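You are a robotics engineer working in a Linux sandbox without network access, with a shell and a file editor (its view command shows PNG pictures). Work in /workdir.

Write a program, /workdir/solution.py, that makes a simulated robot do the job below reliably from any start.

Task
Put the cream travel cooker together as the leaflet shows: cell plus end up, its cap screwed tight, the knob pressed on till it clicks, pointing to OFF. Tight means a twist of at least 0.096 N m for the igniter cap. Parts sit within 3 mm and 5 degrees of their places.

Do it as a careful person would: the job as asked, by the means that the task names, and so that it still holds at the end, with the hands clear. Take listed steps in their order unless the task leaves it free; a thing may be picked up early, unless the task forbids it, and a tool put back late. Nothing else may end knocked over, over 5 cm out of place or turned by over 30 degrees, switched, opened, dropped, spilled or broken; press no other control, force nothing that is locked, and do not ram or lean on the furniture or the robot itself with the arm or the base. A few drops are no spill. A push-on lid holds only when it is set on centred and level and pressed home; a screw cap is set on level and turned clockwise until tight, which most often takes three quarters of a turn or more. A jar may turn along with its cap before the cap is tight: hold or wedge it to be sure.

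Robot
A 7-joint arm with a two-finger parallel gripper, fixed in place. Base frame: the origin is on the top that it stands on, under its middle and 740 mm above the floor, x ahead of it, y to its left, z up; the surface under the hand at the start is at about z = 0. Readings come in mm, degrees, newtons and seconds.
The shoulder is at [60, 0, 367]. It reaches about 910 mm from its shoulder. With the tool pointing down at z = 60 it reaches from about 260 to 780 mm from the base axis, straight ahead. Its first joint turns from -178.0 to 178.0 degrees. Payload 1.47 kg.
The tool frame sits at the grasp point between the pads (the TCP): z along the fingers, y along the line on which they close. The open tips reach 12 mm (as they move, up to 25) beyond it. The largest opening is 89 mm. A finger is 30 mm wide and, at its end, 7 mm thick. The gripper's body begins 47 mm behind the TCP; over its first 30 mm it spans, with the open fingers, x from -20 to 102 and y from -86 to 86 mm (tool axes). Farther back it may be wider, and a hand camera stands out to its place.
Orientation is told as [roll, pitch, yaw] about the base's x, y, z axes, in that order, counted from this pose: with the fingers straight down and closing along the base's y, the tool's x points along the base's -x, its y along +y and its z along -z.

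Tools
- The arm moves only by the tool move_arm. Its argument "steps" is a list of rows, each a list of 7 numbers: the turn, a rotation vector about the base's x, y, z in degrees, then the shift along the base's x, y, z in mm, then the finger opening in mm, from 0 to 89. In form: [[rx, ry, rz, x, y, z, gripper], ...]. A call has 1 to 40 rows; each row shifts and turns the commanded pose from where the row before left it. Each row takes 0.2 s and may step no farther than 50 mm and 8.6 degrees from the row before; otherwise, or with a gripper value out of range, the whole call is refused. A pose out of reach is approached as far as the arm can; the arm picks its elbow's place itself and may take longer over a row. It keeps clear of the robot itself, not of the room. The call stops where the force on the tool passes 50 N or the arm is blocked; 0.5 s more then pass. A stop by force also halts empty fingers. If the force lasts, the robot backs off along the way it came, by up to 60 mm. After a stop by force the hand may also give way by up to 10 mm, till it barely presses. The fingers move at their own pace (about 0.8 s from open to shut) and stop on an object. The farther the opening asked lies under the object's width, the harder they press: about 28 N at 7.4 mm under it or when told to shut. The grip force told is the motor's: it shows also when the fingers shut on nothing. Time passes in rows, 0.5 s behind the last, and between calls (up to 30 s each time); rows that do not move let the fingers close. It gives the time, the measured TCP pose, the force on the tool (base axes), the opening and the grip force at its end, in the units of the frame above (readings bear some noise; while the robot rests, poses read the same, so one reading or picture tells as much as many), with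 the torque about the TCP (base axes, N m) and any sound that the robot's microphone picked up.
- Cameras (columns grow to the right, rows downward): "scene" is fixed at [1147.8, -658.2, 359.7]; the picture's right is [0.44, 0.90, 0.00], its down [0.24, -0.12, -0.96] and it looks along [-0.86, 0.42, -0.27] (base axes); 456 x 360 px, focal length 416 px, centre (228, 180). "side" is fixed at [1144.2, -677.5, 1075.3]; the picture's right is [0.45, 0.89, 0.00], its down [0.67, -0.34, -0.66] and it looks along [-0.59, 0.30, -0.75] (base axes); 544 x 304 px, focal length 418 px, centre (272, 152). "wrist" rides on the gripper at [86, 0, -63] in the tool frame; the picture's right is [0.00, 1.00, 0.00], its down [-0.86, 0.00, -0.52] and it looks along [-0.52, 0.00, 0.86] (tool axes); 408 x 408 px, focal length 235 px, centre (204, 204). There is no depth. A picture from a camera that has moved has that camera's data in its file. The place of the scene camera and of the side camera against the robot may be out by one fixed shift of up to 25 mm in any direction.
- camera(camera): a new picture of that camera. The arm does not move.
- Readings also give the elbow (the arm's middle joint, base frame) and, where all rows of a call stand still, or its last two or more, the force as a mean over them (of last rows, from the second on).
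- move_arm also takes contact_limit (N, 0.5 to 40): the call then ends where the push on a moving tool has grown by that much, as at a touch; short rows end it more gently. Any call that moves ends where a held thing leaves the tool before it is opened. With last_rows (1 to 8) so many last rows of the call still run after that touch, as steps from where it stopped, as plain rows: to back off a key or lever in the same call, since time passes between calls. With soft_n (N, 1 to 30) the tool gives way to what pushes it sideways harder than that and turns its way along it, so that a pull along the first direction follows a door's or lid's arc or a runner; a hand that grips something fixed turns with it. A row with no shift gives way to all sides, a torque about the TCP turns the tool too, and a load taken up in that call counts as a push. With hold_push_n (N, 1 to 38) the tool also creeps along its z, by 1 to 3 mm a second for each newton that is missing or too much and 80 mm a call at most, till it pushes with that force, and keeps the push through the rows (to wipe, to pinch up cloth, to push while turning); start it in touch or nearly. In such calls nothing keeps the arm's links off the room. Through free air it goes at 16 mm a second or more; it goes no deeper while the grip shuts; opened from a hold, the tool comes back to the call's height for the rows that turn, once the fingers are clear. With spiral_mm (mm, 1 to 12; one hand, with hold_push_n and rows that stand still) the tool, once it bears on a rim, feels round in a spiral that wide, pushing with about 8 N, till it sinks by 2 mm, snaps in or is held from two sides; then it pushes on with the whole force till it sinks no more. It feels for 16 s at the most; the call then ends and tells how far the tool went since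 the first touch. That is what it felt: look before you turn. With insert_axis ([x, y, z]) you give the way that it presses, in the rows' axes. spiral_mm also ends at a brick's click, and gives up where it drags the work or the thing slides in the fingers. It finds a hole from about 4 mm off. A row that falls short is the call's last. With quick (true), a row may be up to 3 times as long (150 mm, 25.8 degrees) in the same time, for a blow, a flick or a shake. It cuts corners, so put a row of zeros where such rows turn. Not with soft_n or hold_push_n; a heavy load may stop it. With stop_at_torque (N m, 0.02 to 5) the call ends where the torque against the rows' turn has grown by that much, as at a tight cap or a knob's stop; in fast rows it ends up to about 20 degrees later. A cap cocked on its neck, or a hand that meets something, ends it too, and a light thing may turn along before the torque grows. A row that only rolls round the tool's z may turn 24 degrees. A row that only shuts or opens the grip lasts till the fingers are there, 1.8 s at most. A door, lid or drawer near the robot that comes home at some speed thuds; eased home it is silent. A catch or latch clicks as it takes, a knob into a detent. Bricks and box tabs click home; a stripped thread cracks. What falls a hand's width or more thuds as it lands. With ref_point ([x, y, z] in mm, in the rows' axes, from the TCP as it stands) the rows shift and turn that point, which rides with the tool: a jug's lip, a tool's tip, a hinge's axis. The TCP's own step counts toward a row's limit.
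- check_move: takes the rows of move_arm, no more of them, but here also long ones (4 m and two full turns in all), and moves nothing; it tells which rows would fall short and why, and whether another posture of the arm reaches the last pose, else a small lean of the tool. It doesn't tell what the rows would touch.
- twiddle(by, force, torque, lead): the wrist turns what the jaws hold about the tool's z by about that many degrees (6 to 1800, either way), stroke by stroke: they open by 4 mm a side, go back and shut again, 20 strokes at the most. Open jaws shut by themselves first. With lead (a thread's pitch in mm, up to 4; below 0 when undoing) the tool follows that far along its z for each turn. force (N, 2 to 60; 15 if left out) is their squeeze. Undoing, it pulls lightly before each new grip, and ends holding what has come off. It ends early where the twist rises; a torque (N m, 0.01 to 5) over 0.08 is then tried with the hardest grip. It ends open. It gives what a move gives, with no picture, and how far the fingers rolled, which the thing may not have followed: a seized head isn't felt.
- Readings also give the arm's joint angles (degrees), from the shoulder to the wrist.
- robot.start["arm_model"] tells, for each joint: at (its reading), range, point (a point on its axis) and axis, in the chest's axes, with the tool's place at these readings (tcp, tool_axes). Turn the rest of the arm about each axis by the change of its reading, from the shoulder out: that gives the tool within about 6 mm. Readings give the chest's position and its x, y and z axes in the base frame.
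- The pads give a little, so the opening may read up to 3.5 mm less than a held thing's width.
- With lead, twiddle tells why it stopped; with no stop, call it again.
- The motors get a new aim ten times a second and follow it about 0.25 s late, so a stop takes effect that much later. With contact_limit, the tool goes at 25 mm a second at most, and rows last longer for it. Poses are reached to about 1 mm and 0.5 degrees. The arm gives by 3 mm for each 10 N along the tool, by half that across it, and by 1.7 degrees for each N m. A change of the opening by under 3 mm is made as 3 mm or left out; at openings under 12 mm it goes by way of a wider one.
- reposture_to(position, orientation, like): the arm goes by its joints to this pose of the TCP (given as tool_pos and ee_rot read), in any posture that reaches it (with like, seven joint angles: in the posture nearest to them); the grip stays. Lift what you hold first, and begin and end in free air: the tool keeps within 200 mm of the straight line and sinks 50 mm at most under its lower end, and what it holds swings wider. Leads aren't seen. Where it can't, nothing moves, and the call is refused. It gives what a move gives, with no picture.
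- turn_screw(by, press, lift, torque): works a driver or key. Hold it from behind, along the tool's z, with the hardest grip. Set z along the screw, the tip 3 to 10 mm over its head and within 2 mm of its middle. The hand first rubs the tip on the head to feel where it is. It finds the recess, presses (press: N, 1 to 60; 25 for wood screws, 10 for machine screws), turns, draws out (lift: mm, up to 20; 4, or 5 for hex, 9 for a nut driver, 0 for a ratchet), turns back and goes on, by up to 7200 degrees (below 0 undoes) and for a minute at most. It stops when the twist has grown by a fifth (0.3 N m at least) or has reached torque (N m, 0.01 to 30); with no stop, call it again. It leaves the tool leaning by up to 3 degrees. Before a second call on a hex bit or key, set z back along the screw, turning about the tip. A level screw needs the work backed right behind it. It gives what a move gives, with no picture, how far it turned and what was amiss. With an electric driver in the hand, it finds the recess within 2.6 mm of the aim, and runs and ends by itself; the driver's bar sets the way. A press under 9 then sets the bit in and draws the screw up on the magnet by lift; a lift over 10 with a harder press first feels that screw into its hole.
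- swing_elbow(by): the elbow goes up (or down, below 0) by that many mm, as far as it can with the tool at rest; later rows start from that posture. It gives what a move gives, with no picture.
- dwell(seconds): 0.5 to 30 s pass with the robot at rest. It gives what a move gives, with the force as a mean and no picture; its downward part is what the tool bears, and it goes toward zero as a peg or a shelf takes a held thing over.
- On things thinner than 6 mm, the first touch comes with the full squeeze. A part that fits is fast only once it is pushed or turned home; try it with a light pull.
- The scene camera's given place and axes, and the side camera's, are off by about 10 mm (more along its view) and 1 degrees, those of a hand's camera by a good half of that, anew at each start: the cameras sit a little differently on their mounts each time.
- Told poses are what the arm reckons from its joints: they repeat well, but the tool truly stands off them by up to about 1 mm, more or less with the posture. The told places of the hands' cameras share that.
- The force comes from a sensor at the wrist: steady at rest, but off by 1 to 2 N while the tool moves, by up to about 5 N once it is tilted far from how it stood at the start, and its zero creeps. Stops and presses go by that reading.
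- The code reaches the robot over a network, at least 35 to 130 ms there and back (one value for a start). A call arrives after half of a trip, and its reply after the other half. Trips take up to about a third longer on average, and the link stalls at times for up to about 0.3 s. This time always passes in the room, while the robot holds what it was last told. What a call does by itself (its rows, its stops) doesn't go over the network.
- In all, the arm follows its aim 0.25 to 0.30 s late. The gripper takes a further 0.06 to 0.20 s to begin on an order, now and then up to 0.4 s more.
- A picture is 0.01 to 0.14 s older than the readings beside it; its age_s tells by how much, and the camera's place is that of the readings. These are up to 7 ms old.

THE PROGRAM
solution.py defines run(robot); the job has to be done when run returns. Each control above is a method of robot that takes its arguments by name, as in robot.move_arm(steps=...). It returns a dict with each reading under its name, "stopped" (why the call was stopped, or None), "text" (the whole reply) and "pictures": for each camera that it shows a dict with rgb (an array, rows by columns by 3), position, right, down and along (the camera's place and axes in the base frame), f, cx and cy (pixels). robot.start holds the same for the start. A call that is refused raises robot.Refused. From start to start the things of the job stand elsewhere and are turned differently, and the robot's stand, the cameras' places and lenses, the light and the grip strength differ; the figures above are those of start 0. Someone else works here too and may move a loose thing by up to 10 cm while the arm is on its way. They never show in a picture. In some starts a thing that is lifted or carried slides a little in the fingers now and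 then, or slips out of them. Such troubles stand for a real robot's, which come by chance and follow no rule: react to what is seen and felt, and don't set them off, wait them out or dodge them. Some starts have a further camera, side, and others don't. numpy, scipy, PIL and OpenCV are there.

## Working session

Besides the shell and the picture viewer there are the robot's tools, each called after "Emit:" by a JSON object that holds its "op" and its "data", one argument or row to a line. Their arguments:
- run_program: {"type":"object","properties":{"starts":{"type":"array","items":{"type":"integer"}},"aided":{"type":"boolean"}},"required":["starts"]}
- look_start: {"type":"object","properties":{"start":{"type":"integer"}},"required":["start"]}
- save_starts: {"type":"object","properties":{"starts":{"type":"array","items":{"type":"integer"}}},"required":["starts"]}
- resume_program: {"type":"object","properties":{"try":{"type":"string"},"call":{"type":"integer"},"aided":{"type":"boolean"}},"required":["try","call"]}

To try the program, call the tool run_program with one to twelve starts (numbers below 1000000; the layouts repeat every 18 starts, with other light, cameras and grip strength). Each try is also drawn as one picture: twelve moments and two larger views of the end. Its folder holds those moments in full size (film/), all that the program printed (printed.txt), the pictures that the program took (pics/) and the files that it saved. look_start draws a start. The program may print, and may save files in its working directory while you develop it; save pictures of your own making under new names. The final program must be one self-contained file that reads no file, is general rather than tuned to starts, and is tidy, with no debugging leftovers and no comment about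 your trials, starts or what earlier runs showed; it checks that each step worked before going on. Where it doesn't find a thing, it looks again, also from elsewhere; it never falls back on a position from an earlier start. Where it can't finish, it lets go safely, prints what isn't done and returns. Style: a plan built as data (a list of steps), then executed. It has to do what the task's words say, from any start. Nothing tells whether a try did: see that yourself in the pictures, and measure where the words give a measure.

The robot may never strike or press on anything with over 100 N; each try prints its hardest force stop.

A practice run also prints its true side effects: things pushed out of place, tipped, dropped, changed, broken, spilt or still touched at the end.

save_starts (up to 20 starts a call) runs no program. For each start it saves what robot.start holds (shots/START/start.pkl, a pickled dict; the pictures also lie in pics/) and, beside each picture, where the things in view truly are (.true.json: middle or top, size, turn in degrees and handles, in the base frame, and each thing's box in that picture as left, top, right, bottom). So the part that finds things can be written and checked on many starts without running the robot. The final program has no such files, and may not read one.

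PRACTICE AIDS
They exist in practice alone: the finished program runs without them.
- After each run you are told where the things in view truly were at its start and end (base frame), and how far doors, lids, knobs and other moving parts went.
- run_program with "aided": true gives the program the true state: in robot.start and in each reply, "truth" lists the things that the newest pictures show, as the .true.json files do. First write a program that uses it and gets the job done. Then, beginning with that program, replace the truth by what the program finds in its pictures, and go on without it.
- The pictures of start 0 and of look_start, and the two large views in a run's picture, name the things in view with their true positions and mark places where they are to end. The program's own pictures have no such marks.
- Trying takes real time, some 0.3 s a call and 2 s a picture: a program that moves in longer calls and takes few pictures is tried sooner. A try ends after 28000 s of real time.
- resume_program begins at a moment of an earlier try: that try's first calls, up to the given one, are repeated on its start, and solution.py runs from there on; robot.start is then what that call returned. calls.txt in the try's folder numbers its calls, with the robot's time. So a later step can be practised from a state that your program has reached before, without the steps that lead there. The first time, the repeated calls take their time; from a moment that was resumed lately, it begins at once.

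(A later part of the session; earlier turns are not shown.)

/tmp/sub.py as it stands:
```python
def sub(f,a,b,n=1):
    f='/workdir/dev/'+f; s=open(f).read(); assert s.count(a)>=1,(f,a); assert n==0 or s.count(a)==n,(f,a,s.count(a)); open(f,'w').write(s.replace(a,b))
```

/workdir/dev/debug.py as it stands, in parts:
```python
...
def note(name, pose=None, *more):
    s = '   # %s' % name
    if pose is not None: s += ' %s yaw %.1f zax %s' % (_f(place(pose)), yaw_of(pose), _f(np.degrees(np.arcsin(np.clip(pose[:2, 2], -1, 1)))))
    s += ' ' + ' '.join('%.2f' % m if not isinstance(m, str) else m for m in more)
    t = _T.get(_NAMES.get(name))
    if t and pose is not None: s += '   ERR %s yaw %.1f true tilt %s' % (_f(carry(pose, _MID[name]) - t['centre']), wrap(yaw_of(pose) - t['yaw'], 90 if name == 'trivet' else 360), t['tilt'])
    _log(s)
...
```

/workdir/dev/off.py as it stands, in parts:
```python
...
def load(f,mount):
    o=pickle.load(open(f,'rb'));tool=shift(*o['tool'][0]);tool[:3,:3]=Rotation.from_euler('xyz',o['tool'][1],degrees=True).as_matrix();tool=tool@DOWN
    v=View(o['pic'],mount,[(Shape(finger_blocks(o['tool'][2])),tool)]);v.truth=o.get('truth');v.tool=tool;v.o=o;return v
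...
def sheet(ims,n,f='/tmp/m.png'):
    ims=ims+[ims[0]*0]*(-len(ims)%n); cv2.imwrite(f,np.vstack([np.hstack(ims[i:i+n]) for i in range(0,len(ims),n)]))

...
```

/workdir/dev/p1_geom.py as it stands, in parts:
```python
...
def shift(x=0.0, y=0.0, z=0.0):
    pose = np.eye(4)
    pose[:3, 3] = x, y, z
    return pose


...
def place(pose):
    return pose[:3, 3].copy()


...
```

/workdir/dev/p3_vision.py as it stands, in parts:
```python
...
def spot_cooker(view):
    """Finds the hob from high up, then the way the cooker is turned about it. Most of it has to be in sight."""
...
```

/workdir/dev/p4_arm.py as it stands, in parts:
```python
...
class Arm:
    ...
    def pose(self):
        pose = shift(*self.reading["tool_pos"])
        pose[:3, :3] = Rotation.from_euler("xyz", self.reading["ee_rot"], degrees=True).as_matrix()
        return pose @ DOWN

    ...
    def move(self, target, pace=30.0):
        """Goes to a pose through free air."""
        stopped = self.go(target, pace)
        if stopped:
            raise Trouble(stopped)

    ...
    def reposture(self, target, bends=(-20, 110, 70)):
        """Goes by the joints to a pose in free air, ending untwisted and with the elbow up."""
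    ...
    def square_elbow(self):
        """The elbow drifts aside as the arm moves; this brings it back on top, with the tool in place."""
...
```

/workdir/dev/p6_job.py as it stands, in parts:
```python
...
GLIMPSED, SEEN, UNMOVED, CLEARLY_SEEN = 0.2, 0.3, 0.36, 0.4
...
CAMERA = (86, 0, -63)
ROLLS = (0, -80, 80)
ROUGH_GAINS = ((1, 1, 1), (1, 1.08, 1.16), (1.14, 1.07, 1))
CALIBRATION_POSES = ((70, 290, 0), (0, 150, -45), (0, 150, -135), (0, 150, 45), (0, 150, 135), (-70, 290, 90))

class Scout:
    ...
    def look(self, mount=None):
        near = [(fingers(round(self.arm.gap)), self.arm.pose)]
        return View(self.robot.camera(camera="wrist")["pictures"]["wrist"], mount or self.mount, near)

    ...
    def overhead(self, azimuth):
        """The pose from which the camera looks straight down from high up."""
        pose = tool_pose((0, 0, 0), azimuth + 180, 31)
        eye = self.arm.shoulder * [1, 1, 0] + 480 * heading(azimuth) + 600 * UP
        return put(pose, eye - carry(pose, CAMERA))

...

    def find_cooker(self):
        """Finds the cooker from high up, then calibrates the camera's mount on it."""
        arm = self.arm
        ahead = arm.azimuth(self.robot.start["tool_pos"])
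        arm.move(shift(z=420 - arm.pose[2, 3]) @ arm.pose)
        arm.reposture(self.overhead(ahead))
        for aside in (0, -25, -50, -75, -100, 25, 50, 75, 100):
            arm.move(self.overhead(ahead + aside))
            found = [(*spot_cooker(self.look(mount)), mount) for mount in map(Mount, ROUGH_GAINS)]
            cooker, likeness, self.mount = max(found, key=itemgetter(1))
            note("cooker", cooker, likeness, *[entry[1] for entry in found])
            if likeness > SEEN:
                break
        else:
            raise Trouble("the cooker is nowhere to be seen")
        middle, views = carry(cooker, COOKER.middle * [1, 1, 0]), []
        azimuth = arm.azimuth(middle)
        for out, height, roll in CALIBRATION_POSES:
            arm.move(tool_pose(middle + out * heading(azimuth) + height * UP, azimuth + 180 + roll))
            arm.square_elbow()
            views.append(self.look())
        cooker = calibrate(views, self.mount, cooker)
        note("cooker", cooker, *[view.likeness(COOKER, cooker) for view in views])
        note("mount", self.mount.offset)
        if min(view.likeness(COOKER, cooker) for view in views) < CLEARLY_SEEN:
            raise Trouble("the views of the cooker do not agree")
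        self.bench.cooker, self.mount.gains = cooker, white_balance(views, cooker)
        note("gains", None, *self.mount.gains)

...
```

View /tmp/m1.png

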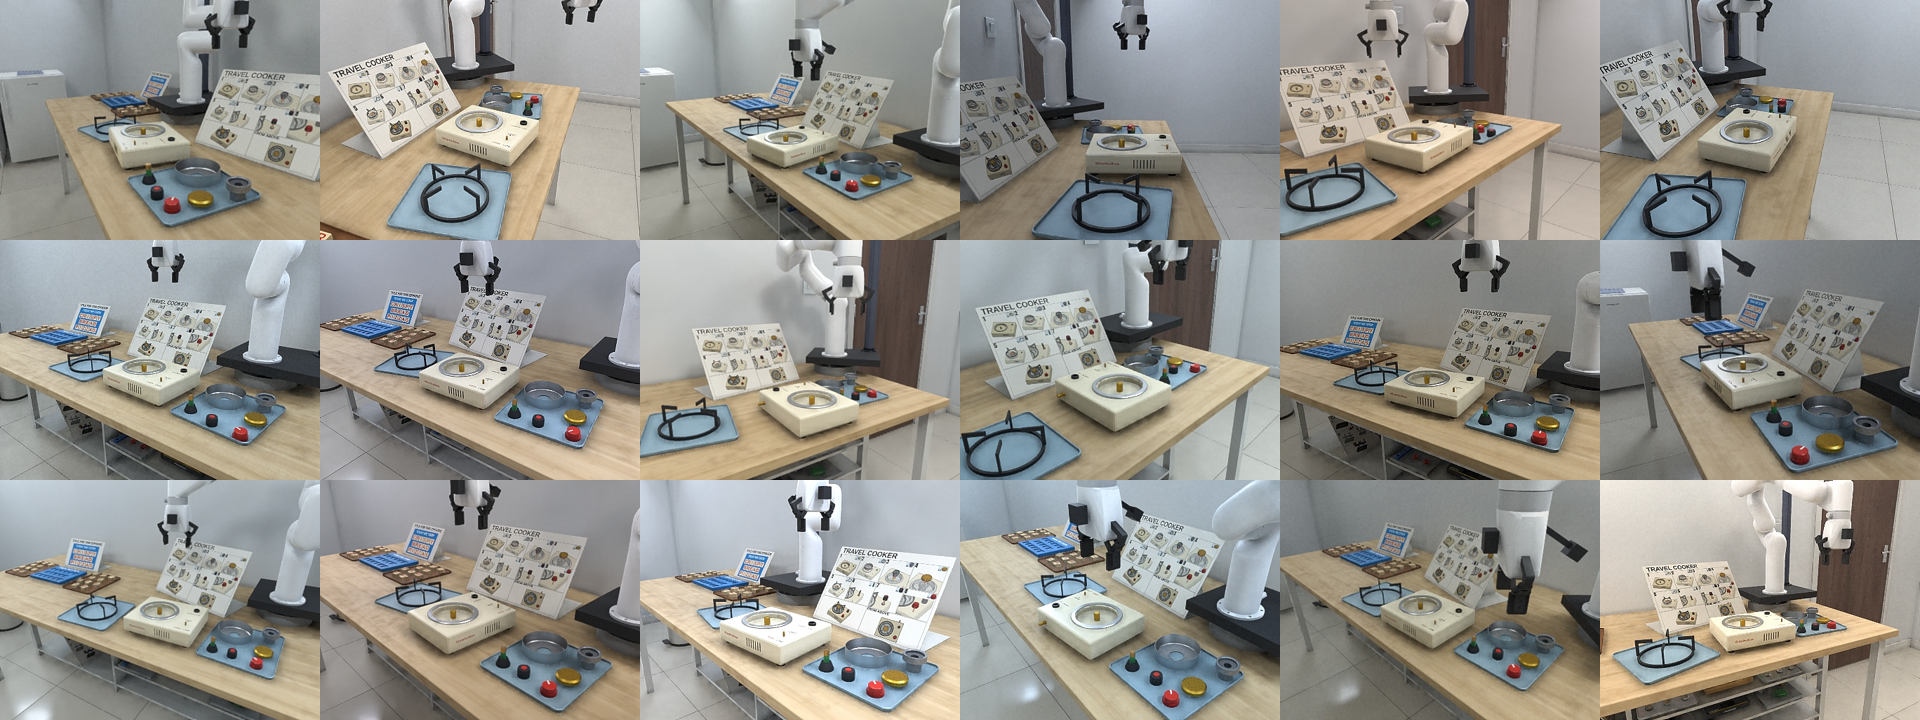

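```bash
cd /workdir && cp -r dev /tmp/dev_bak6 && cat /tmp/sub.py && python3 - <<'E'
exec(open('/tmp/sub.py').read())
sub('p6_job.py', '''    def find_cooker(self):
        """Finds the cooker from high up, then calibrates the camera's mount on it."""
        arm = self.arm
        ahead = arm.azimuth(self.robot.start["tool_pos"])
        arm.move(shift(z=420 - arm.pose[2, 3]) @ arm.pose)
        arm.reposture(self.overhead(ahead))
        for aside in (0, -25, -50, -75, -100, 25, 50, 75, 100):
            arm.move(self.overhead(ahead + aside))
            found = [(*spot_cooker(self.look(mount)), mount) for mount in map(Mount, ROUGH_GAINS)]
            cooker, likeness, self.mount = max(found, key=itemgetter(1))
            note("cooker", cooker, likeness, *[entry[1] for entry in found])
            if likeness > SEEN:
''', '''    def look_down(self, azimuth):
        """Looks for the cooker from high up, in each kind of light; gives its pose and likeness."""
        self.arm.move(self.overhead(np.clip(azimuth, -FRONT, FRONT)))
        self.arm.square_elbow()
        found = [(*spot_cooker(self.look(mount)), mount) for mount in map(Mount, ROUGH_GAINS)]
        cooker, likeness, self.mount = max(found, key=itemgetter(1))
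        note("cooker", cooker, likeness, *[entry[1] for entry in found])
        return cooker, likeness

    def find_cooker(self):
        """Finds the cooker in front of the robot, then calibrates the camera's mount on it."""
        arm = self.arm
        start = np.clip(arm.azimuth(place(arm.pose)), -FRONT, FRONT)
        arm.move(shift(z=420 - arm.pose[2, 3]) @ arm.pose)
        arm.reposture(self.overhead(start))
        for azimuth in sorted(range(-FRONT, FRONT + 1, 25), key=lambda station: abs(station - start / 2)):
            cooker, likeness = self.look_down(azimuth)
            if likeness > GLIMPSED and abs(arm.azimuth(place(cooker)) - azimuth) > 15:
                cooker, likeness = self.look_down(arm.azimuth(place(cooker)))
            if likeness > SEEN:
''')
sub('p6_job.py', '''ROLLS = (0, -80, 80)
''', '''ROLLS = (0, -80, 80)
FRONT = 75  # the search stays within this azimuth, since no camera shows the room behind the robot
''')
E
for n in 67 69 70 73; do echo "=== $n"; cat runs/025_start$n/printed.txt | head -20; done
```

```text
def sub(f,a,b,n=1):
    f='/workdir/dev/'+f; s=open(f).read(); assert s.count(a)>=1,(f,a); assert n==0 or s.count(a)==n,(f,a,s.count(a)); open(f,'w').write(s.replace(a,b))
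=== 67
practice drops {'bowl': 0.48, 'burner': 0.9}
set the spill bowl into the well: PRACTICE DROP
set the burner on the jet: PRACTICE DROP
set the burner on the jet: the fingers met something on their way around the burner
Traceback (most recent call last):
  File "solution.py", line 1714, in run
    try: _run(_Spy(robot))
         ~~~~^^^^^^^^^^^^^
  File "solution.py", line 1670, in run
    if carry_out(job, step):
       ~~~~~~~~~^^^^^^^^^^^
  File "solution.py", line 1656, in carry_out
    action(job, *step.arguments)
    ~~~~~~^^^^^^^^^^^^^^^^^^^^^^
  File "solution.py", line 1233, in locate
    pose, likeness = self.examine(part, point)
=== 69
practice drops {'burner': 0.79, 'crown': 0.23}
set the burner on the jet: PRACTICE DROP
set the flame crown on top: PRACTICE DROP
screw the cap on tight: the cap is not where it was
screw the cap on tight: the fingers met something on their way around the cap
screw the cap on tight: the fingers met something on their way around the cap
screw the cap on tight: the fingers met something on their way around the cap
Traceback (most recent call last):
  File "solution.py", line 1714, in run
    try: _run(_Spy(robot))
         ~~~~^^^^^^^^^^^^^
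  File "solution.py", line 1670, in run
    if carry_out(job, step):
       ~~~~~~~~~^^^^^^^^^^^
  File "solution.py", line 1656, in carry_out
    action(job, *step.arguments)
=== 70
practice drops {'crown': 0.32, 'burner': 0.66}
set the burner on the jet: PRACTICE DROP
set the burner on the jet: stopped in row 4: the held thing left the tool; the commanded pose is now the measured one
set the burner on the jet: the burner did not come up with the hand
set the flame crown on top: PRACTICE DROP
Traceback (most recent call last):
  File "solution.py", line 1714, in run
    try: _run(_Spy(robot))
         ~~~~^^^^^^^^^^^^^
  File "solution.py", line 1670, in run
    if carry_out(job, step):
       ~~~~~~~~~^^^^^^^^^^^
  File "solution.py", line 1656, in carry_out
    action(job, *step.arguments)
    ~~~~~~^^^^^^^^^^^^^^^^^^^^^^
  File "solution.py", line 1495, in pick
=== 73
practice drops {'burner': 0.7, 'crown': 0.9}
set the burner on the jet: PRACTICE DROP
set the burner on the jet: the fingers met something on their way around the burner
set the burner on the jet: the fingers met something on their way around the burner
set the burner on the jet: the fingers met something on their way around the burner
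Traceback (most recent call last):
  File "solution.py", line 1714, in run
    try: _run(_Spy(robot))
         ~~~~^^^^^^^^^^^^^
  File "solution.py", line 1670, in run
    if carry_out(job, step):
       ~~~~~~~~~^^^^^^^^^^^
  File "solution.py", line 1656, in carry_out
    action(job, *step.arguments)
    ~~~~~~^^^^^^^^^^^^^^^^^^^^^^
  File "solution.py", line 1488, in stand_up
```

```bash
cd /workdir && for n in 67 69 73; do echo "=== $n"; grep -n "TROUBLE\|grasp\|draw \|tilt\b.*ERR" runs/025_start$n/log.txt | cut -c1-220 | tail -32; done
```

```text
=== 67
61:   # grasp [316.0 -126.4 42.6] yaw -75.0 zax [-0.0 0.0] 0.29 -48.72 0.00 0.00 0.00
68:   # grasp [316.5 -126.2 42.6] yaw -75.0 zax [-0.0 0.0] 0.29 -48.81 0.00 0.00 0.00
90:   # TROUBLE PRACTICE DROP
110:   # bowl [345.1 -222.0 12.9] yaw -102.2 zax [-3.1 -14.3] 0.70 tilt 14.67 0.61 0.71 0.73   ERR [0.2 -1.2 -1.6] yaw 141.8 true tilt 14
114:   # grasp [339.8 -174.5 64.6] yaw 2.4 zax [3.1 14.3] 0.24 44.31 14.67 0.00 0.00
119:   # grasp [338.5 -174.6 64.6] yaw 2.3 zax [3.2 14.3] 0.24 44.49 14.67 0.00 0.00
167:   # grasp [244.6 -28.2 53.7] yaw -10.0 zax [-21.6 3.7] 7.34 -0.89 22.00 22.00 0.00
172:   # grasp [244.9 -27.7 53.7] yaw -10.0 zax [-21.6 3.7] 7.34 -0.98 22.00 22.00 0.00
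194:   # TROUBLE PRACTICE DROP
213:   # burner [330.7 -255.6 94.1] yaw 87.0 zax [-2.4 -53.5] 0.34 tilt 126.36 0.44 0.37 0.14   ERR [39.7 -10.1 56.5] yaw -156.0 true tilt 72
228:   # burner [311.2 -273.9 17.6] yaw 157.7 zax [-62.7 21.3] 0.46 tilt 73.77 0.33 0.56 0.47   ERR [0.7 -1.5 0.0] yaw -85.3 true tilt 72
231:   # grasp [273.6 -258.5 41.2] yaw -22.3 zax [16.4 -6.6] 83.52 35.73 17.77 44.00 12.00
238:   # grasp [273.6 -258.3 41.2] yaw -22.6 zax [16.3 -6.9] 82.09 35.13 17.77 44.00 12.00
247:   # TROUBLE the fingers met something on their way around the burner
266:   # burner [312.2 -278.9 28.2] yaw 158.4 zax [-61.8 20.4] 0.39 tilt 71.34 0.51 0.20 0.43   ERR [2.0 -6.9 11.6] yaw -84.6 true tilt 72
281:   # burner [385.1 -148.3 62.6] yaw 178.2 zax [88.2 -1.8] 0.33 tilt 90.51 0.44 0.04 0.49   ERR [118.1 114.9 38.4] yaw -64.8 true tilt 72
298:   # burner [0.0 0.0 0.0] yaw 0.0 zax [0.0 0.0] 0.00 tilt 0.00 0.00 0.00 0.00   ERR [-290.0 264.0 -1.0] yaw 117.0 true tilt 72
312:   # burner [35.9 -489.4 133.0] yaw -81.8 zax [-8.2 81.8] 0.31 tilt 90.71 0.17 0.45 0.29   ERR [-257.4 -202.7 108.8] yaw 35.2 true tilt 72
325:   # burner [37.4 -404.3 101.1] yaw 37.9 zax [-44.5 -33.0] 0.23 tilt 117.41 0.53 0.00 0.12   ERR [-268.7 -152.9 66.5] yaw 154.9 true tilt 72
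344:   # burner [426.7 -586.1 112.8] yaw -77.9 zax [-12.1 77.7] 0.30 tilt 92.29 0.69 0.00 0.22   ERR [131.8 -299.7 87.9] yaw 39.1 true tilt 72
362:   # burner [316.8 -662.5 38.8] yaw -141.0 zax [50.9 39.0] 0.27 tilt 92.39 0.29 0.30 0.20   ERR [44.6 -384.0 13.9] yaw -24.0 true tilt 72
=== 69
171:   # grasp [387.4 -103.9 47.7] yaw -101.1 zax [-3.0 -15.4] 2.50 -94.68 15.70 40.00 0.00
219:   # burner [267.2 63.6 4.0] yaw -19.3 zax [0.3 -0.1] 0.68 tilt 0.33 0.64 0.75 0.64   ERR [1.3 -0.5 -0.0] yaw -97.3 true tilt 0
221:   # grasp [270.2 64.6 51.5] yaw 20.7 zax [-7.8 -2.7] 4.63 3.36 8.25 8.00 0.00
226:   # grasp [270.4 64.5 51.5] yaw 20.7 zax [-7.8 -2.7] 4.62 3.38 8.25 8.00 0.00
276:   # grasp [329.1 80.1 28.2] yaw -60.0 zax [-0.0 -0.0] 2.72 -76.56 0.00 0.00 0.00
283:   # grasp [329.7 79.8 28.2] yaw -60.0 zax [-0.0 0.0] 3.11 -76.47 0.00 0.00 0.00
305:   # TROUBLE PRACTICE DROP
329:   # crown [381.8 6.5 4.0] yaw -125.7 zax [-0.2 -0.2] 0.89 tilt 0.30 0.91 0.89 0.87   ERR [0.8 -0.5 -0.0] yaw 149.3 true tilt 0
333:   # grasp [381.7 6.4 28.2] yaw -45.7 zax [0.2 0.2] 5.56 -46.68 0.30 0.00 0.00
338:   # grasp [381.7 6.4 28.2] yaw -45.7 zax [0.2 0.2] 5.52 -46.67 0.30 0.00 0.00
388:   # grasp [336.5 -548.5 72.4] yaw -33.3 zax [-0.0 -0.0] 0.12 29.91 0.00 0.00 0.00
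393:   # grasp [336.3 -548.3 72.4] yaw -33.3 zax [-0.0 -0.0] 0.12 29.95 0.00 0.00 0.00
441:   # grasp [397.4 -57.7 64.0] yaw -10.0 zax [-0.0 -0.0] 0.00 -0.27 0.00 0.00 0.00
446:   # grasp [397.6 -57.9 64.0] yaw -10.0 zax [-0.0 -0.0] 0.00 -0.25 0.00 0.00 0.00
500:   # grasp [379.4 7.0 36.6] yaw -0.0 zax [-0.0 0.0] 0.01 -1.24 0.00 0.00 0.00
507:   # TROUBLE the cap is not where it was
525:   # cap [417.3 -30.5 18.9] yaw -63.3 zax [26.6 -63.3] 0.57 tilt 89.05 0.52 0.46 0.65   ERR [0.7 -0.3 -0.9] yaw 90.7 true tilt 90
528:   # grasp [424.9 -45.6 35.0] yaw 116.7 zax [-7.6 15.2] 57.05 132.18 17.05 18.00 90.00
533:   # grasp [424.0 -44.4 35.3] yaw 116.9 zax [-5.9 11.6] 57.66 130.55 13.05 14.00 90.00
540:   # TROUBLE the fingers met something on their way around the cap
556:   # cap [417.3 -30.0 19.7] yaw -63.3 zax [26.7 -63.3] 0.55 tilt 89.56 0.42 0.61 0.57   ERR [1.7 -0.8 0.8] yaw 90.7 true tilt 90
558:   # draw [422.2 -39.8 58.1] yaw -30.0 zax [0.0 0.0] 0.07 -15.00 25.98 0.00
576:   # cap [416.5 -26.6 19.1] yaw -62.8 zax [27.2 -62.8] 0.48 tilt 89.17 0.33 0.52 0.55   ERR [1.0 -0.3 0.2] yaw 91.2 true tilt 90
578:   # grasp [422.2 -37.6 35.8] yaw -62.8 zax [-0.5 1.0] 59.60 -56.25 1.17 2.00 90.00
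583:   # grasp [424.1 -41.0 35.4] yaw 117.1 zax [-6.0 11.7] 60.09 130.26 13.17 14.00 90.00
592:   # TROUBLE the fingers met something on their way around the cap
610:   # cap [416.5 -26.7 19.0] yaw -62.9 zax [27.1 -62.9] 0.54 tilt 89.48 0.46 0.56 0.53   ERR [0.9 -0.4 0.1] yaw 91.1 true tilt 90
613:   # grasp [422.1 -37.7 35.7] yaw -62.9 zax [-0.7 1.3] 59.65 -56.13 1.48 2.00 90.00
618:   # grasp [422.6 -37.6 35.7] yaw -63.2 zax [-0.7 1.3] 60.66 -56.41 1.48 2.00 90.00
625:   # TROUBLE the fingers met something on their way around the cap
641:   # cap [416.6 -26.8 19.0] yaw -63.7 zax [26.3 -63.7] 0.53 tilt 89.25 0.45 0.58 0.54   ERR [0.9 -0.5 0.2] yaw 90.3 true tilt 90
643:   # draw [421.4 -36.5 57.5] yaw -30.0 zax [0.0 0.0] 0.07 -21.21 21.21 0.00
=== 73
61:   # grasp [350.8 70.6 42.6] yaw 15.0 zax [-0.0 0.0] 0.00 1.36 0.00 0.00 0.00
68:   # grasp [350.6 72.9 42.6] yaw 15.0 zax [0.0 0.0] 0.00 0.93 0.00 0.00 0.00
116:   # grasp [264.1 65.5 52.8] yaw 20.0 zax [-14.1 -5.1] 5.00 1.72 15.00 15.00 0.00
121:   # grasp [264.1 66.2 52.8] yaw 20.0 zax [-14.1 -5.1] 5.00 1.57 15.00 15.00 0.00
143:   # TROUBLE PRACTICE DROP
161:   # burner [466.4 -35.1 147.8] yaw 148.7 zax [47.7 -26.7] 0.28 tilt 119.99 0.49 0.30 0.04   ERR [-46.6 -51.4 113.3] yaw -114.3 true tilt 71
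176:   # burner [513.7 -10.5 15.7] yaw 43.8 zax [43.2 40.9] 0.56 tilt 71.29 0.53 0.52 0.54   ERR [-0.5 -1.5 0.1] yaw 140.8 true tilt 71
179:   # grasp [540.3 14.9 41.5] yaw 43.8 zax [-2.4 -2.3] 57.33 40.90 3.29 50.00 18.00
184:   # grasp [540.1 14.9 41.5] yaw 43.8 zax [-2.4 -2.3] 56.92 40.92 3.29 50.00 18.00
191:   # TROUBLE the fingers met something on their way around the burner
213:   # burner [513.8 -10.7 16.0] yaw 43.9 zax [43.0 41.0] 0.57 tilt 71.20 0.52 0.57 0.51   ERR [-0.5 -1.6 0.4] yaw 140.9 true tilt 71
216:   # grasp [540.9 15.4 41.8] yaw -136.1 zax [-5.2 -5.0] 60.01 -140.32 7.20 46.00 18.00
221:   # grasp [540.7 15.6 41.8] yaw -136.2 zax [-5.2 -5.0] 58.76 -140.36 7.20 46.00 18.00
228:   # TROUBLE the fingers met something on their way around the burner
250:   # burner [513.6 -10.9 15.8] yaw 43.8 zax [43.1 41.0] 0.56 tilt 71.31 0.55 0.57 0.54   ERR [-0.7 -1.8 0.2] yaw 140.8 true tilt 71
252:   # draw [536.5 11.2 79.6] yaw -0.0 zax [0.0 0.0] 0.00 7.76 28.98 0.00
276:   # burner [489.8 68.1 93.1] yaw 144.9 zax [46.5 -30.7] 0.28 tilt 117.55 0.57 0.25 0.04   ERR [-23.5 50.4 59.4] yaw -118.1 true tilt 71
293:   # burner [513.6 -10.5 16.2] yaw 43.8 zax [43.2 41.1] 0.54 tilt 71.48 0.52 0.56 0.54   ERR [-0.7 -1.4 0.5] yaw 140.8 true tilt 71
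295:   # grasp [540.2 15.0 41.8] yaw 43.8 zax [-2.5 -2.4] 56.78 40.89 3.48 50.00 18.00
300:   # grasp [539.9 15.0 41.8] yaw 43.9 zax [-2.5 -2.4] 56.26 40.92 3.48 50.00 18.00
307:   # TROUBLE the fingers met something on their way around the burner
329:   # burner [513.5 -10.7 15.8] yaw 43.9 zax [43.0 41.1] 0.55 tilt 71.32 0.54 0.52 0.54   ERR [-0.8 -1.6 0.2] yaw 140.9 true tilt 71
332:   # grasp [540.7 15.4 41.5] yaw -136.1 zax [-5.3 -5.1] 59.85 -140.31 7.32 46.00 18.00
```

```bash
cd /workdir && sed -n 556,568p runs/025_start69/log.txt | cut -c1-260; sed -n 643,655p runs/025_start69/log.txt | cut -c1-260; echo; sed -n 184,191p runs/025_start73/log.txt | cut -c1-260; sed -n 252,262p runs/025_start73/log.txt | cut -c1-260; cat dev/off.py
```

```text
   # cap [417.3 -30.0 19.7] yaw -63.3 zax [26.7 -63.3] 0.55 tilt 89.56 0.42 0.61 0.57   ERR [1.7 -0.8 0.8] yaw 90.7 true tilt 90
   # == screw the cap on tight draw_out
   # draw [422.2 -39.8 58.1] yaw -30.0 zax [0.0 0.0] 0.07 -15.00 25.98 0.00
320 t745 3x[0 0 0 0] g0  -> [464.4 -48.9 234.7] [0.0 0.0 173.0] F[0.3 -0.7 0.8] T[0.09 0.06 -0.01] gap 0.0/23 q [-6 138 0 -4] el663 
321 t747 7x[-23 -42 9 -142] g0  -> [421.7 -40.2 93.5] [-0.2 0.0 150.0] F[0.2 -0.3 0.7] T[0.04 0.05 -0.01] gap 0.0/22 q [-5 151 21 12] el643 
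322 t748 3x[0 0 0 -0] g0  -> [421.8 -40.2 93.6] [-0.2 0.0 150.0] F[0.3 -0.1 0.8] T[0.02 0.06 -0.02] gap 0.0/23 q [-5 151 21 12] el643 
323 t754 29x[0 0 0 -40] g0 {'contact_limit': 4} -> [422.2 -40.2 58.7] [-0.2 0.0 150.0] F[-0.2 -0.7 2.4] T[0.03 0.04 0.00] gap 0.0/24 q [-3 150 19 19] el626 !! stopped in row 25: TOUCH
324 t757 13x[0 -15 26 0] g0 {'contact_limit': 10} -> [408.1 -13.4 59.9] [-0.3 0.1 150.1] F[0.7 -0.2 3.3] T[0.05 0.02 0.00] gap 0.0/23 q [-3 153 23 17] el631 
325 t760 9x[0 0 0 60] g0  -> [407.4 -13.5 118.7] [-0.2 0.0 150.0] F[0.2 -0.4 0.6] T[0.05 0.05 -0.01] gap 0.0/22 q [-6 154 26 4] el656 
326 t764 17x[108 8 39 116] g89  -> [415.9 24.9 234.7] [0.4 0.0 -102.5] F[0.2 -0.6 0.6] T[0.09 0.05 -0.01] gap 88.9/0 q [-8 148 -71 -14] el664 
327 t765 3x[0 -0 0 0] g89  -> [415.8 24.9 234.5] [0.4 0.0 -102.6] F[0.3 -0.4 0.6] T[0.05 0.07 -0.01] gap 88.9/0 q [-8 148 -71 -14] el664 
328 pic
329 t770 24x[-160 -3 -79 0] g89  -> [412.3 -53.5 234.3] [-0.1 -0.1 97.6] F[0.3 -0.1 0.7] T[0.01 0.06 -0.01] gap 88.9/0 q [4 148 73 -14] el664 
   # draw [421.4 -36.5 57.5] yaw -30.0 zax [0.0 0.0] 0.07 -21.21 21.21 0.00
real 3015 s, cpu 752 s

   # grasp [540.1 14.9 41.5] yaw 43.8 zax [-2.4 -2.3] 56.92 40.92 3.29 50.00 18.00
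110 t301 3x[0 -2 -2 -30] g89  -> [542.4 17.3 106.5] [0.2 -3.4 -136.2] F[-0.4 -0.3 -0.2] T[0.05 -0.07 0.00] gap 88.8/0 q [7 123 -34 26] el609 
111 t302 3x[-0 -0 -0 -15] g89  -> [542.1 17.1 91.4] [0.3 -3.4 -136.2] F[-0.1 -0.5 -0.1] T[0.07 -0.03 0.00] gap 88.8/0 q [7 123 -33 28] el602 
112 pic
   # burner [513.5 -10.4 15.7] yaw 44.0 zax [42.9 41.2] 0.67   ERR [-0.8 -1.3 0.1] yaw 141.0 true tilt 71
113 t304 3x[0 0 0 0] g74  -> [542.1 17.1 91.5] [0.3 -3.3 -136.2] F[-0.2 -0.4 0.0] T[0.06 -0.05 0.00] gap 74.0/0 q [7 123 -33 28] el602 
114 t305 19x[0 -2 -2 -50] g74 {'contact_limit': 5} -> [541.7 16.4 88.2] [0.4 -3.3 -136.2] F[-1.4 -0.3 2.0] T[-0.05 -0.14 -0.04] gap 74.0/0 q [6 123 -33 28] el601 !! stopped in row 4: TOUCH
   # TROUBLE the fingers met something on their way around the burner
   # draw [536.5 11.2 79.6] yaw -0.0 zax [0.0 0.0] 0.00 7.76 28.98 0.00
153 t457 3x[0 0 0 0] g0  -> [581.5 16.4 235.5] [0.1 -0.2 -178.0] F[0.1 -0.4 -0.2] T[0.05 0.00 0.00] gap 0.0/20 q [9 113 2 16] el635 
154 t459 7x[-2 -45 -6 -121] g0  -> [536.7 11.0 114.7] [-0.2 0.0 -180.0] F[0.1 -0.2 -0.3] T[0.03 0.00 0.00] gap 0.0/20 q [7 127 5 23] el617 
155 t460 3x[-0 -0 0 -0] g0  -> [536.7 11.1 114.7] [-0.2 0.0 -180.0] F[0.1 -0.2 -0.3] T[0.03 0.00 0.00] gap 0.0/19 q [7 127 5 23] el617 
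156 t466 29x[-0 -0 0 -40] g0 {'contact_limit': 4} -> [536.4 11.4 80.8] [-0.2 0.0 -180.0] F[0.5 0.0 -0.3] T[-0.01 0.06 0.00] gap 0.0/20 q [6 127 6 28] el602 !! stopped in row 26: TOUCH
157 t469 13x[0 8 29 0] g0 {'contact_limit': 10} -> [544.5 39.8 80.4] [-0.2 0.0 -180.0] F[0.3 -0.1 -0.6] T[0.01 0.02 0.00] gap 0.0/20 q [6 124 9 29] el598 
158 t472 9x[0 0 0 60] g0  -> [543.9 40.2 140.5] [-0.2 0.0 -180.0] F[0.0 -0.2 -0.2] T[0.02 -0.02 0.00] gap 0.0/20 q [8 125 8 20] el624 
159 t475 14x[85 4 40 95] g89  -> [548.2 79.8 235.7] [0.3 -0.2 -95.2] F[-0.1 -0.1 -0.5] T[0.02 -0.04 0.00] gap 88.8/0 q [22 120 -71 12] el644 
160 t476 repostu  -> [547.5 80.0 235.2] [0.2 -0.1 -95.3] F[0.2 -0.3 -0.8] T[0.05 0.01 0.01] gap 88.8/0 q [2 120 -75 11] el645 
161 t478 3x[0 0 0 0] g89  -> [547.6 80.0 235.2] [0.2 -0.1 -95.3] F[0.2 -0.3 -0.7] T[0.03 0.01 0.01] gap 88.8/0 q [2 120 -75 11] el645 
162 t479 3x[0 0 -0 -0] g89  -> [548.7 79.6 235.2] [-0.3 0.0 -95.3] F[0.4 -0.1 -0.5] T[0.01 0.03 0.01] gap 88.8/0 q [2 119 -75 11] el644 
import glob,os,pickle,time,sys
exec(''.join(open(f).read() for f in sorted(glob.glob('/workdir/dev/p[0-9]_*.py'))))
np.set_printoptions(precision=2,suppress=True,linewidth=200)
NAMES=dict(bowl='steel spill bowl',burner='grey burner',crown='brass flame crown',trivet='black trivet',cell='igniter cell',cap='igniter cap',knob='red gas knob',cooker='cream travel cooker',leaflet='cooker leaflet',holder='cell holder')
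def load(f,mount):
    o=pickle.load(open(f,'rb'));tool=shift(*o['tool'][0]);tool[:3,:3]=Rotation.from_euler('xyz',o['tool'][1],degrees=True).as_matrix();tool=tool@DOWN
    v=View(o['pic'],mount,[(Shape(finger_blocks(o['tool'][2])),tool)]);v.truth=o.get('truth');v.tool=tool;v.o=o;return v
def tpose(v,k):
    t=v.truth[NAMES[k]];p=shift(*t['centre'][:2],t['foot_top_z'][0])@turn(z=t['yaw'])
    return p@shift(-33,-11,0) if k=='cooker' else p@shift(0,-96,0) if k=='leaflet' else p
def draw(v,things,sc=2,others=()):
    im=cv2.resize(np.clip(v.image,0,255).astype(np.uint8)[...,::-1],None,fx=sc,fy=sc,interpolation=cv2.INTER_CUBIC).copy()
    for sh,p in things:
        P,n=v.outline(sh,p,3,True);ok=v.shows(P,others)
        for u,k in zip(v.project(P),ok):
            u=np.rint((u+.5)*sc-.5).astype(int)
            if (u>=0).all() and (u<408*sc).all(): im[u[1],u[0]]=(0,255,0) if k else (255,0,255)
    return im
import re
def mount_of(d):
    l=[x for x in open(d+'/log.txt') if '# mount' in x][-1]; n=[float(x) for x in re.findall(r'-?\d+\.\d+',l)]
    m=Mount(); m.offset=shift(*n[:3])@turn(-n[5],n[4],n[3])
    vs=[load(f,m) for f,a in pics_of(d,'find the cooker')[-6:]]; l=[x for x in open(d+'/log.txt').read().split('# mount')[-2].splitlines() if '# cooker' in x][-1]; n=[float(x) for x in re.findall(r'-?\d+\.\d+',l)]; m.gains=white_balance(vs,shift(*n[:3])@turn(z=n[3]))
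    for x in open(d+'/log.txt'):
        if '# gains' in x: m.gains=np.array(x.split()[2:5],float)
    if os.path.exists(d+'/mount.npy'): m.offset=np.load(d+'/mount.npy')
    return m
def pics_of(d,title):
    out=[];cur=None
    for l in open(d+'/log.txt'):
        if '# == ' in l: cur=l.split('== ')[1].split()
        if l.endswith(' pic\n') and title in ' '.join(cur[:-1]): out.append((d+'/v%03d.pkl'%int(l.split()[0]),cur[-1]))
    return out
def crop(v,p,r,out=300,things=()):
    c=v.project(p); h=r/v.pixel_size(p); sc=out/(2*h)
    M=np.array([[sc,0,out/2-sc*c[0]],[0,sc,out/2-sc*c[1]]]); im=cv2.warpAffine(v.o['pic']['rgb'][...,::-1].copy(),M,(out,out),flags=cv2.INTER_CUBIC)
    for sh,ps in things:
        P,n=v.outline(sh,ps,3,True)
        for u in v.project(P)@M[:,:2].T+M[:,2]: cv2.circle(im,(int(round(u[0])),int(round(u[1]))),1,(0,255,0),-1)
    return im
def sheet(ims,n,f='/tmp/m.png'):
    ims=ims+[ims[0]*0]*(-len(ims)%n); cv2.imwrite(f,np.vstack([np.hstack(ims[i:i+n]) for i in range(0,len(ims),n)]))

PARTS={p.name:p for p in (SPILL_BOWL,GAS_BURNER,FLAME_CROWN,PAN_TRIVET,IGNITER_CELL,IGNITER_CAP,GAS_KNOB)}
MID=dict(bowl=17,burner=23,crown=10,trivet=31,cell=25,cap=12,knob=11)
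def note(*a): pass
class FakeRobot:
    start=pickle.load(open('/workdir/shots/0/start.pkl','rb')); Refused=ValueError
def fake(v,skip=None):
    j=Job(FakeRobot); t=v.o['tool']; j.arm.reading=dict(tool_pos=t[0],ee_rot=t[1],finger_gap=t[2],ft_force=[0,0,0]); j.bench.cooker=tpose(v,'cooker')
    for n,p in PARTS.items():
        if n!=skip and NAMES[n] in v.truth: j.bench.record(p,tpose(v,n))
    if NAMES['holder'] in v.truth: j.bench.scenery[HOLDER]=tpose(v,'holder')@shift(z=4)
    if NAMES['leaflet'] in v.truth: j.bench.scenery[LEAFLET_BULK]=tpose(v,'leaflet')
    t=v.truth['second draining tray']; j.bench.scenery[TRAY_RIM]=shift(*t['centre'][:2])@turn(z=t['yaw']); j.bench.tray=j.bench.scenery[TRAY_RIM]
    return j
def why(v,shape,pose,others,r,out=300):
    P,n=v.outline(shape,pose,3,True); sh=v.shows(P,others); e=v.edges[(direction_of(n[sh]),*v.cells(P[sh]))]
    pa={p:(v.paints[p][v.cells(q[v.shows(q,others)])]) for p,q in v.patches(shape,pose).items()}
    txt='%.2f n%d/%d e%.2f '%(v.likeness(shape,pose,others),sh.sum(),len(P),e.mean() if len(e) else 0)+' '.join('%s:%d:%.2f'%(k,len(x),x.mean() if len(x) else 0) for k,x in pa.items())
    p=carry(pose,shape.middle); im=crop(v,p,r,out); c=v.project(p); sc=out/(2*r/v.pixel_size(p))
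    for u,w in zip((v.project(P[sh])-c)*sc+out/2,e): cv2.circle(im,(int(round(u[0])),int(round(u[1]))),1,(0,int(255*w),int(255*(1-w))),-1)
    return txt,im

import json
def raw(d):
    """pictures of a clean run: list of (call number, picture dict)"""
    calls=[int(l.split()[0]) for l in open(d+'/calls.txt') if 'camera' in l]; out=[]
    for c,f in zip(calls,[f for f in sorted(glob.glob(d+'/pics/*_wrist.png')) if '/000_' not in f]):
        j=json.load(open(f[:-3]+'json')); out.append((c,dict(j,rgb=cv2.imread(f)[...,::-1].copy(),file=f)))
    return out
```

```bash
cd /workdir && python3 - <<'E'
exec(open('dev/off.py').read())
ims=[]
for d,ks in (('025_start73',(109,112)),('025_start69',(313,319)),('025_start67',(138,146))):
    fs=sorted(glob.glob('runs/%s/v*.pkl'%d)); ns=[int(f[-7:-4]) for f in fs]
    for k in ks:
        f=fs[int(np.argmin([abs(n-k) for n in ns]))]; print(f)
        ims.append(cv2.resize(pickle.load(open(f,'rb'))['pic']['rgb'][...,::-1],(560,560),interpolation=cv2.INTER_CUBIC))
sheet([ims[i] for i in (0,2,4,1,3,5)],3)
E
```

```text
runs/025_start73/v109.pkl
runs/025_start73/v112.pkl
runs/025_start69/v313.pkl
runs/025_start69/v319.pkl
runs/025_start67/v139.pkl
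runs/025_start67/v144.pkl
```

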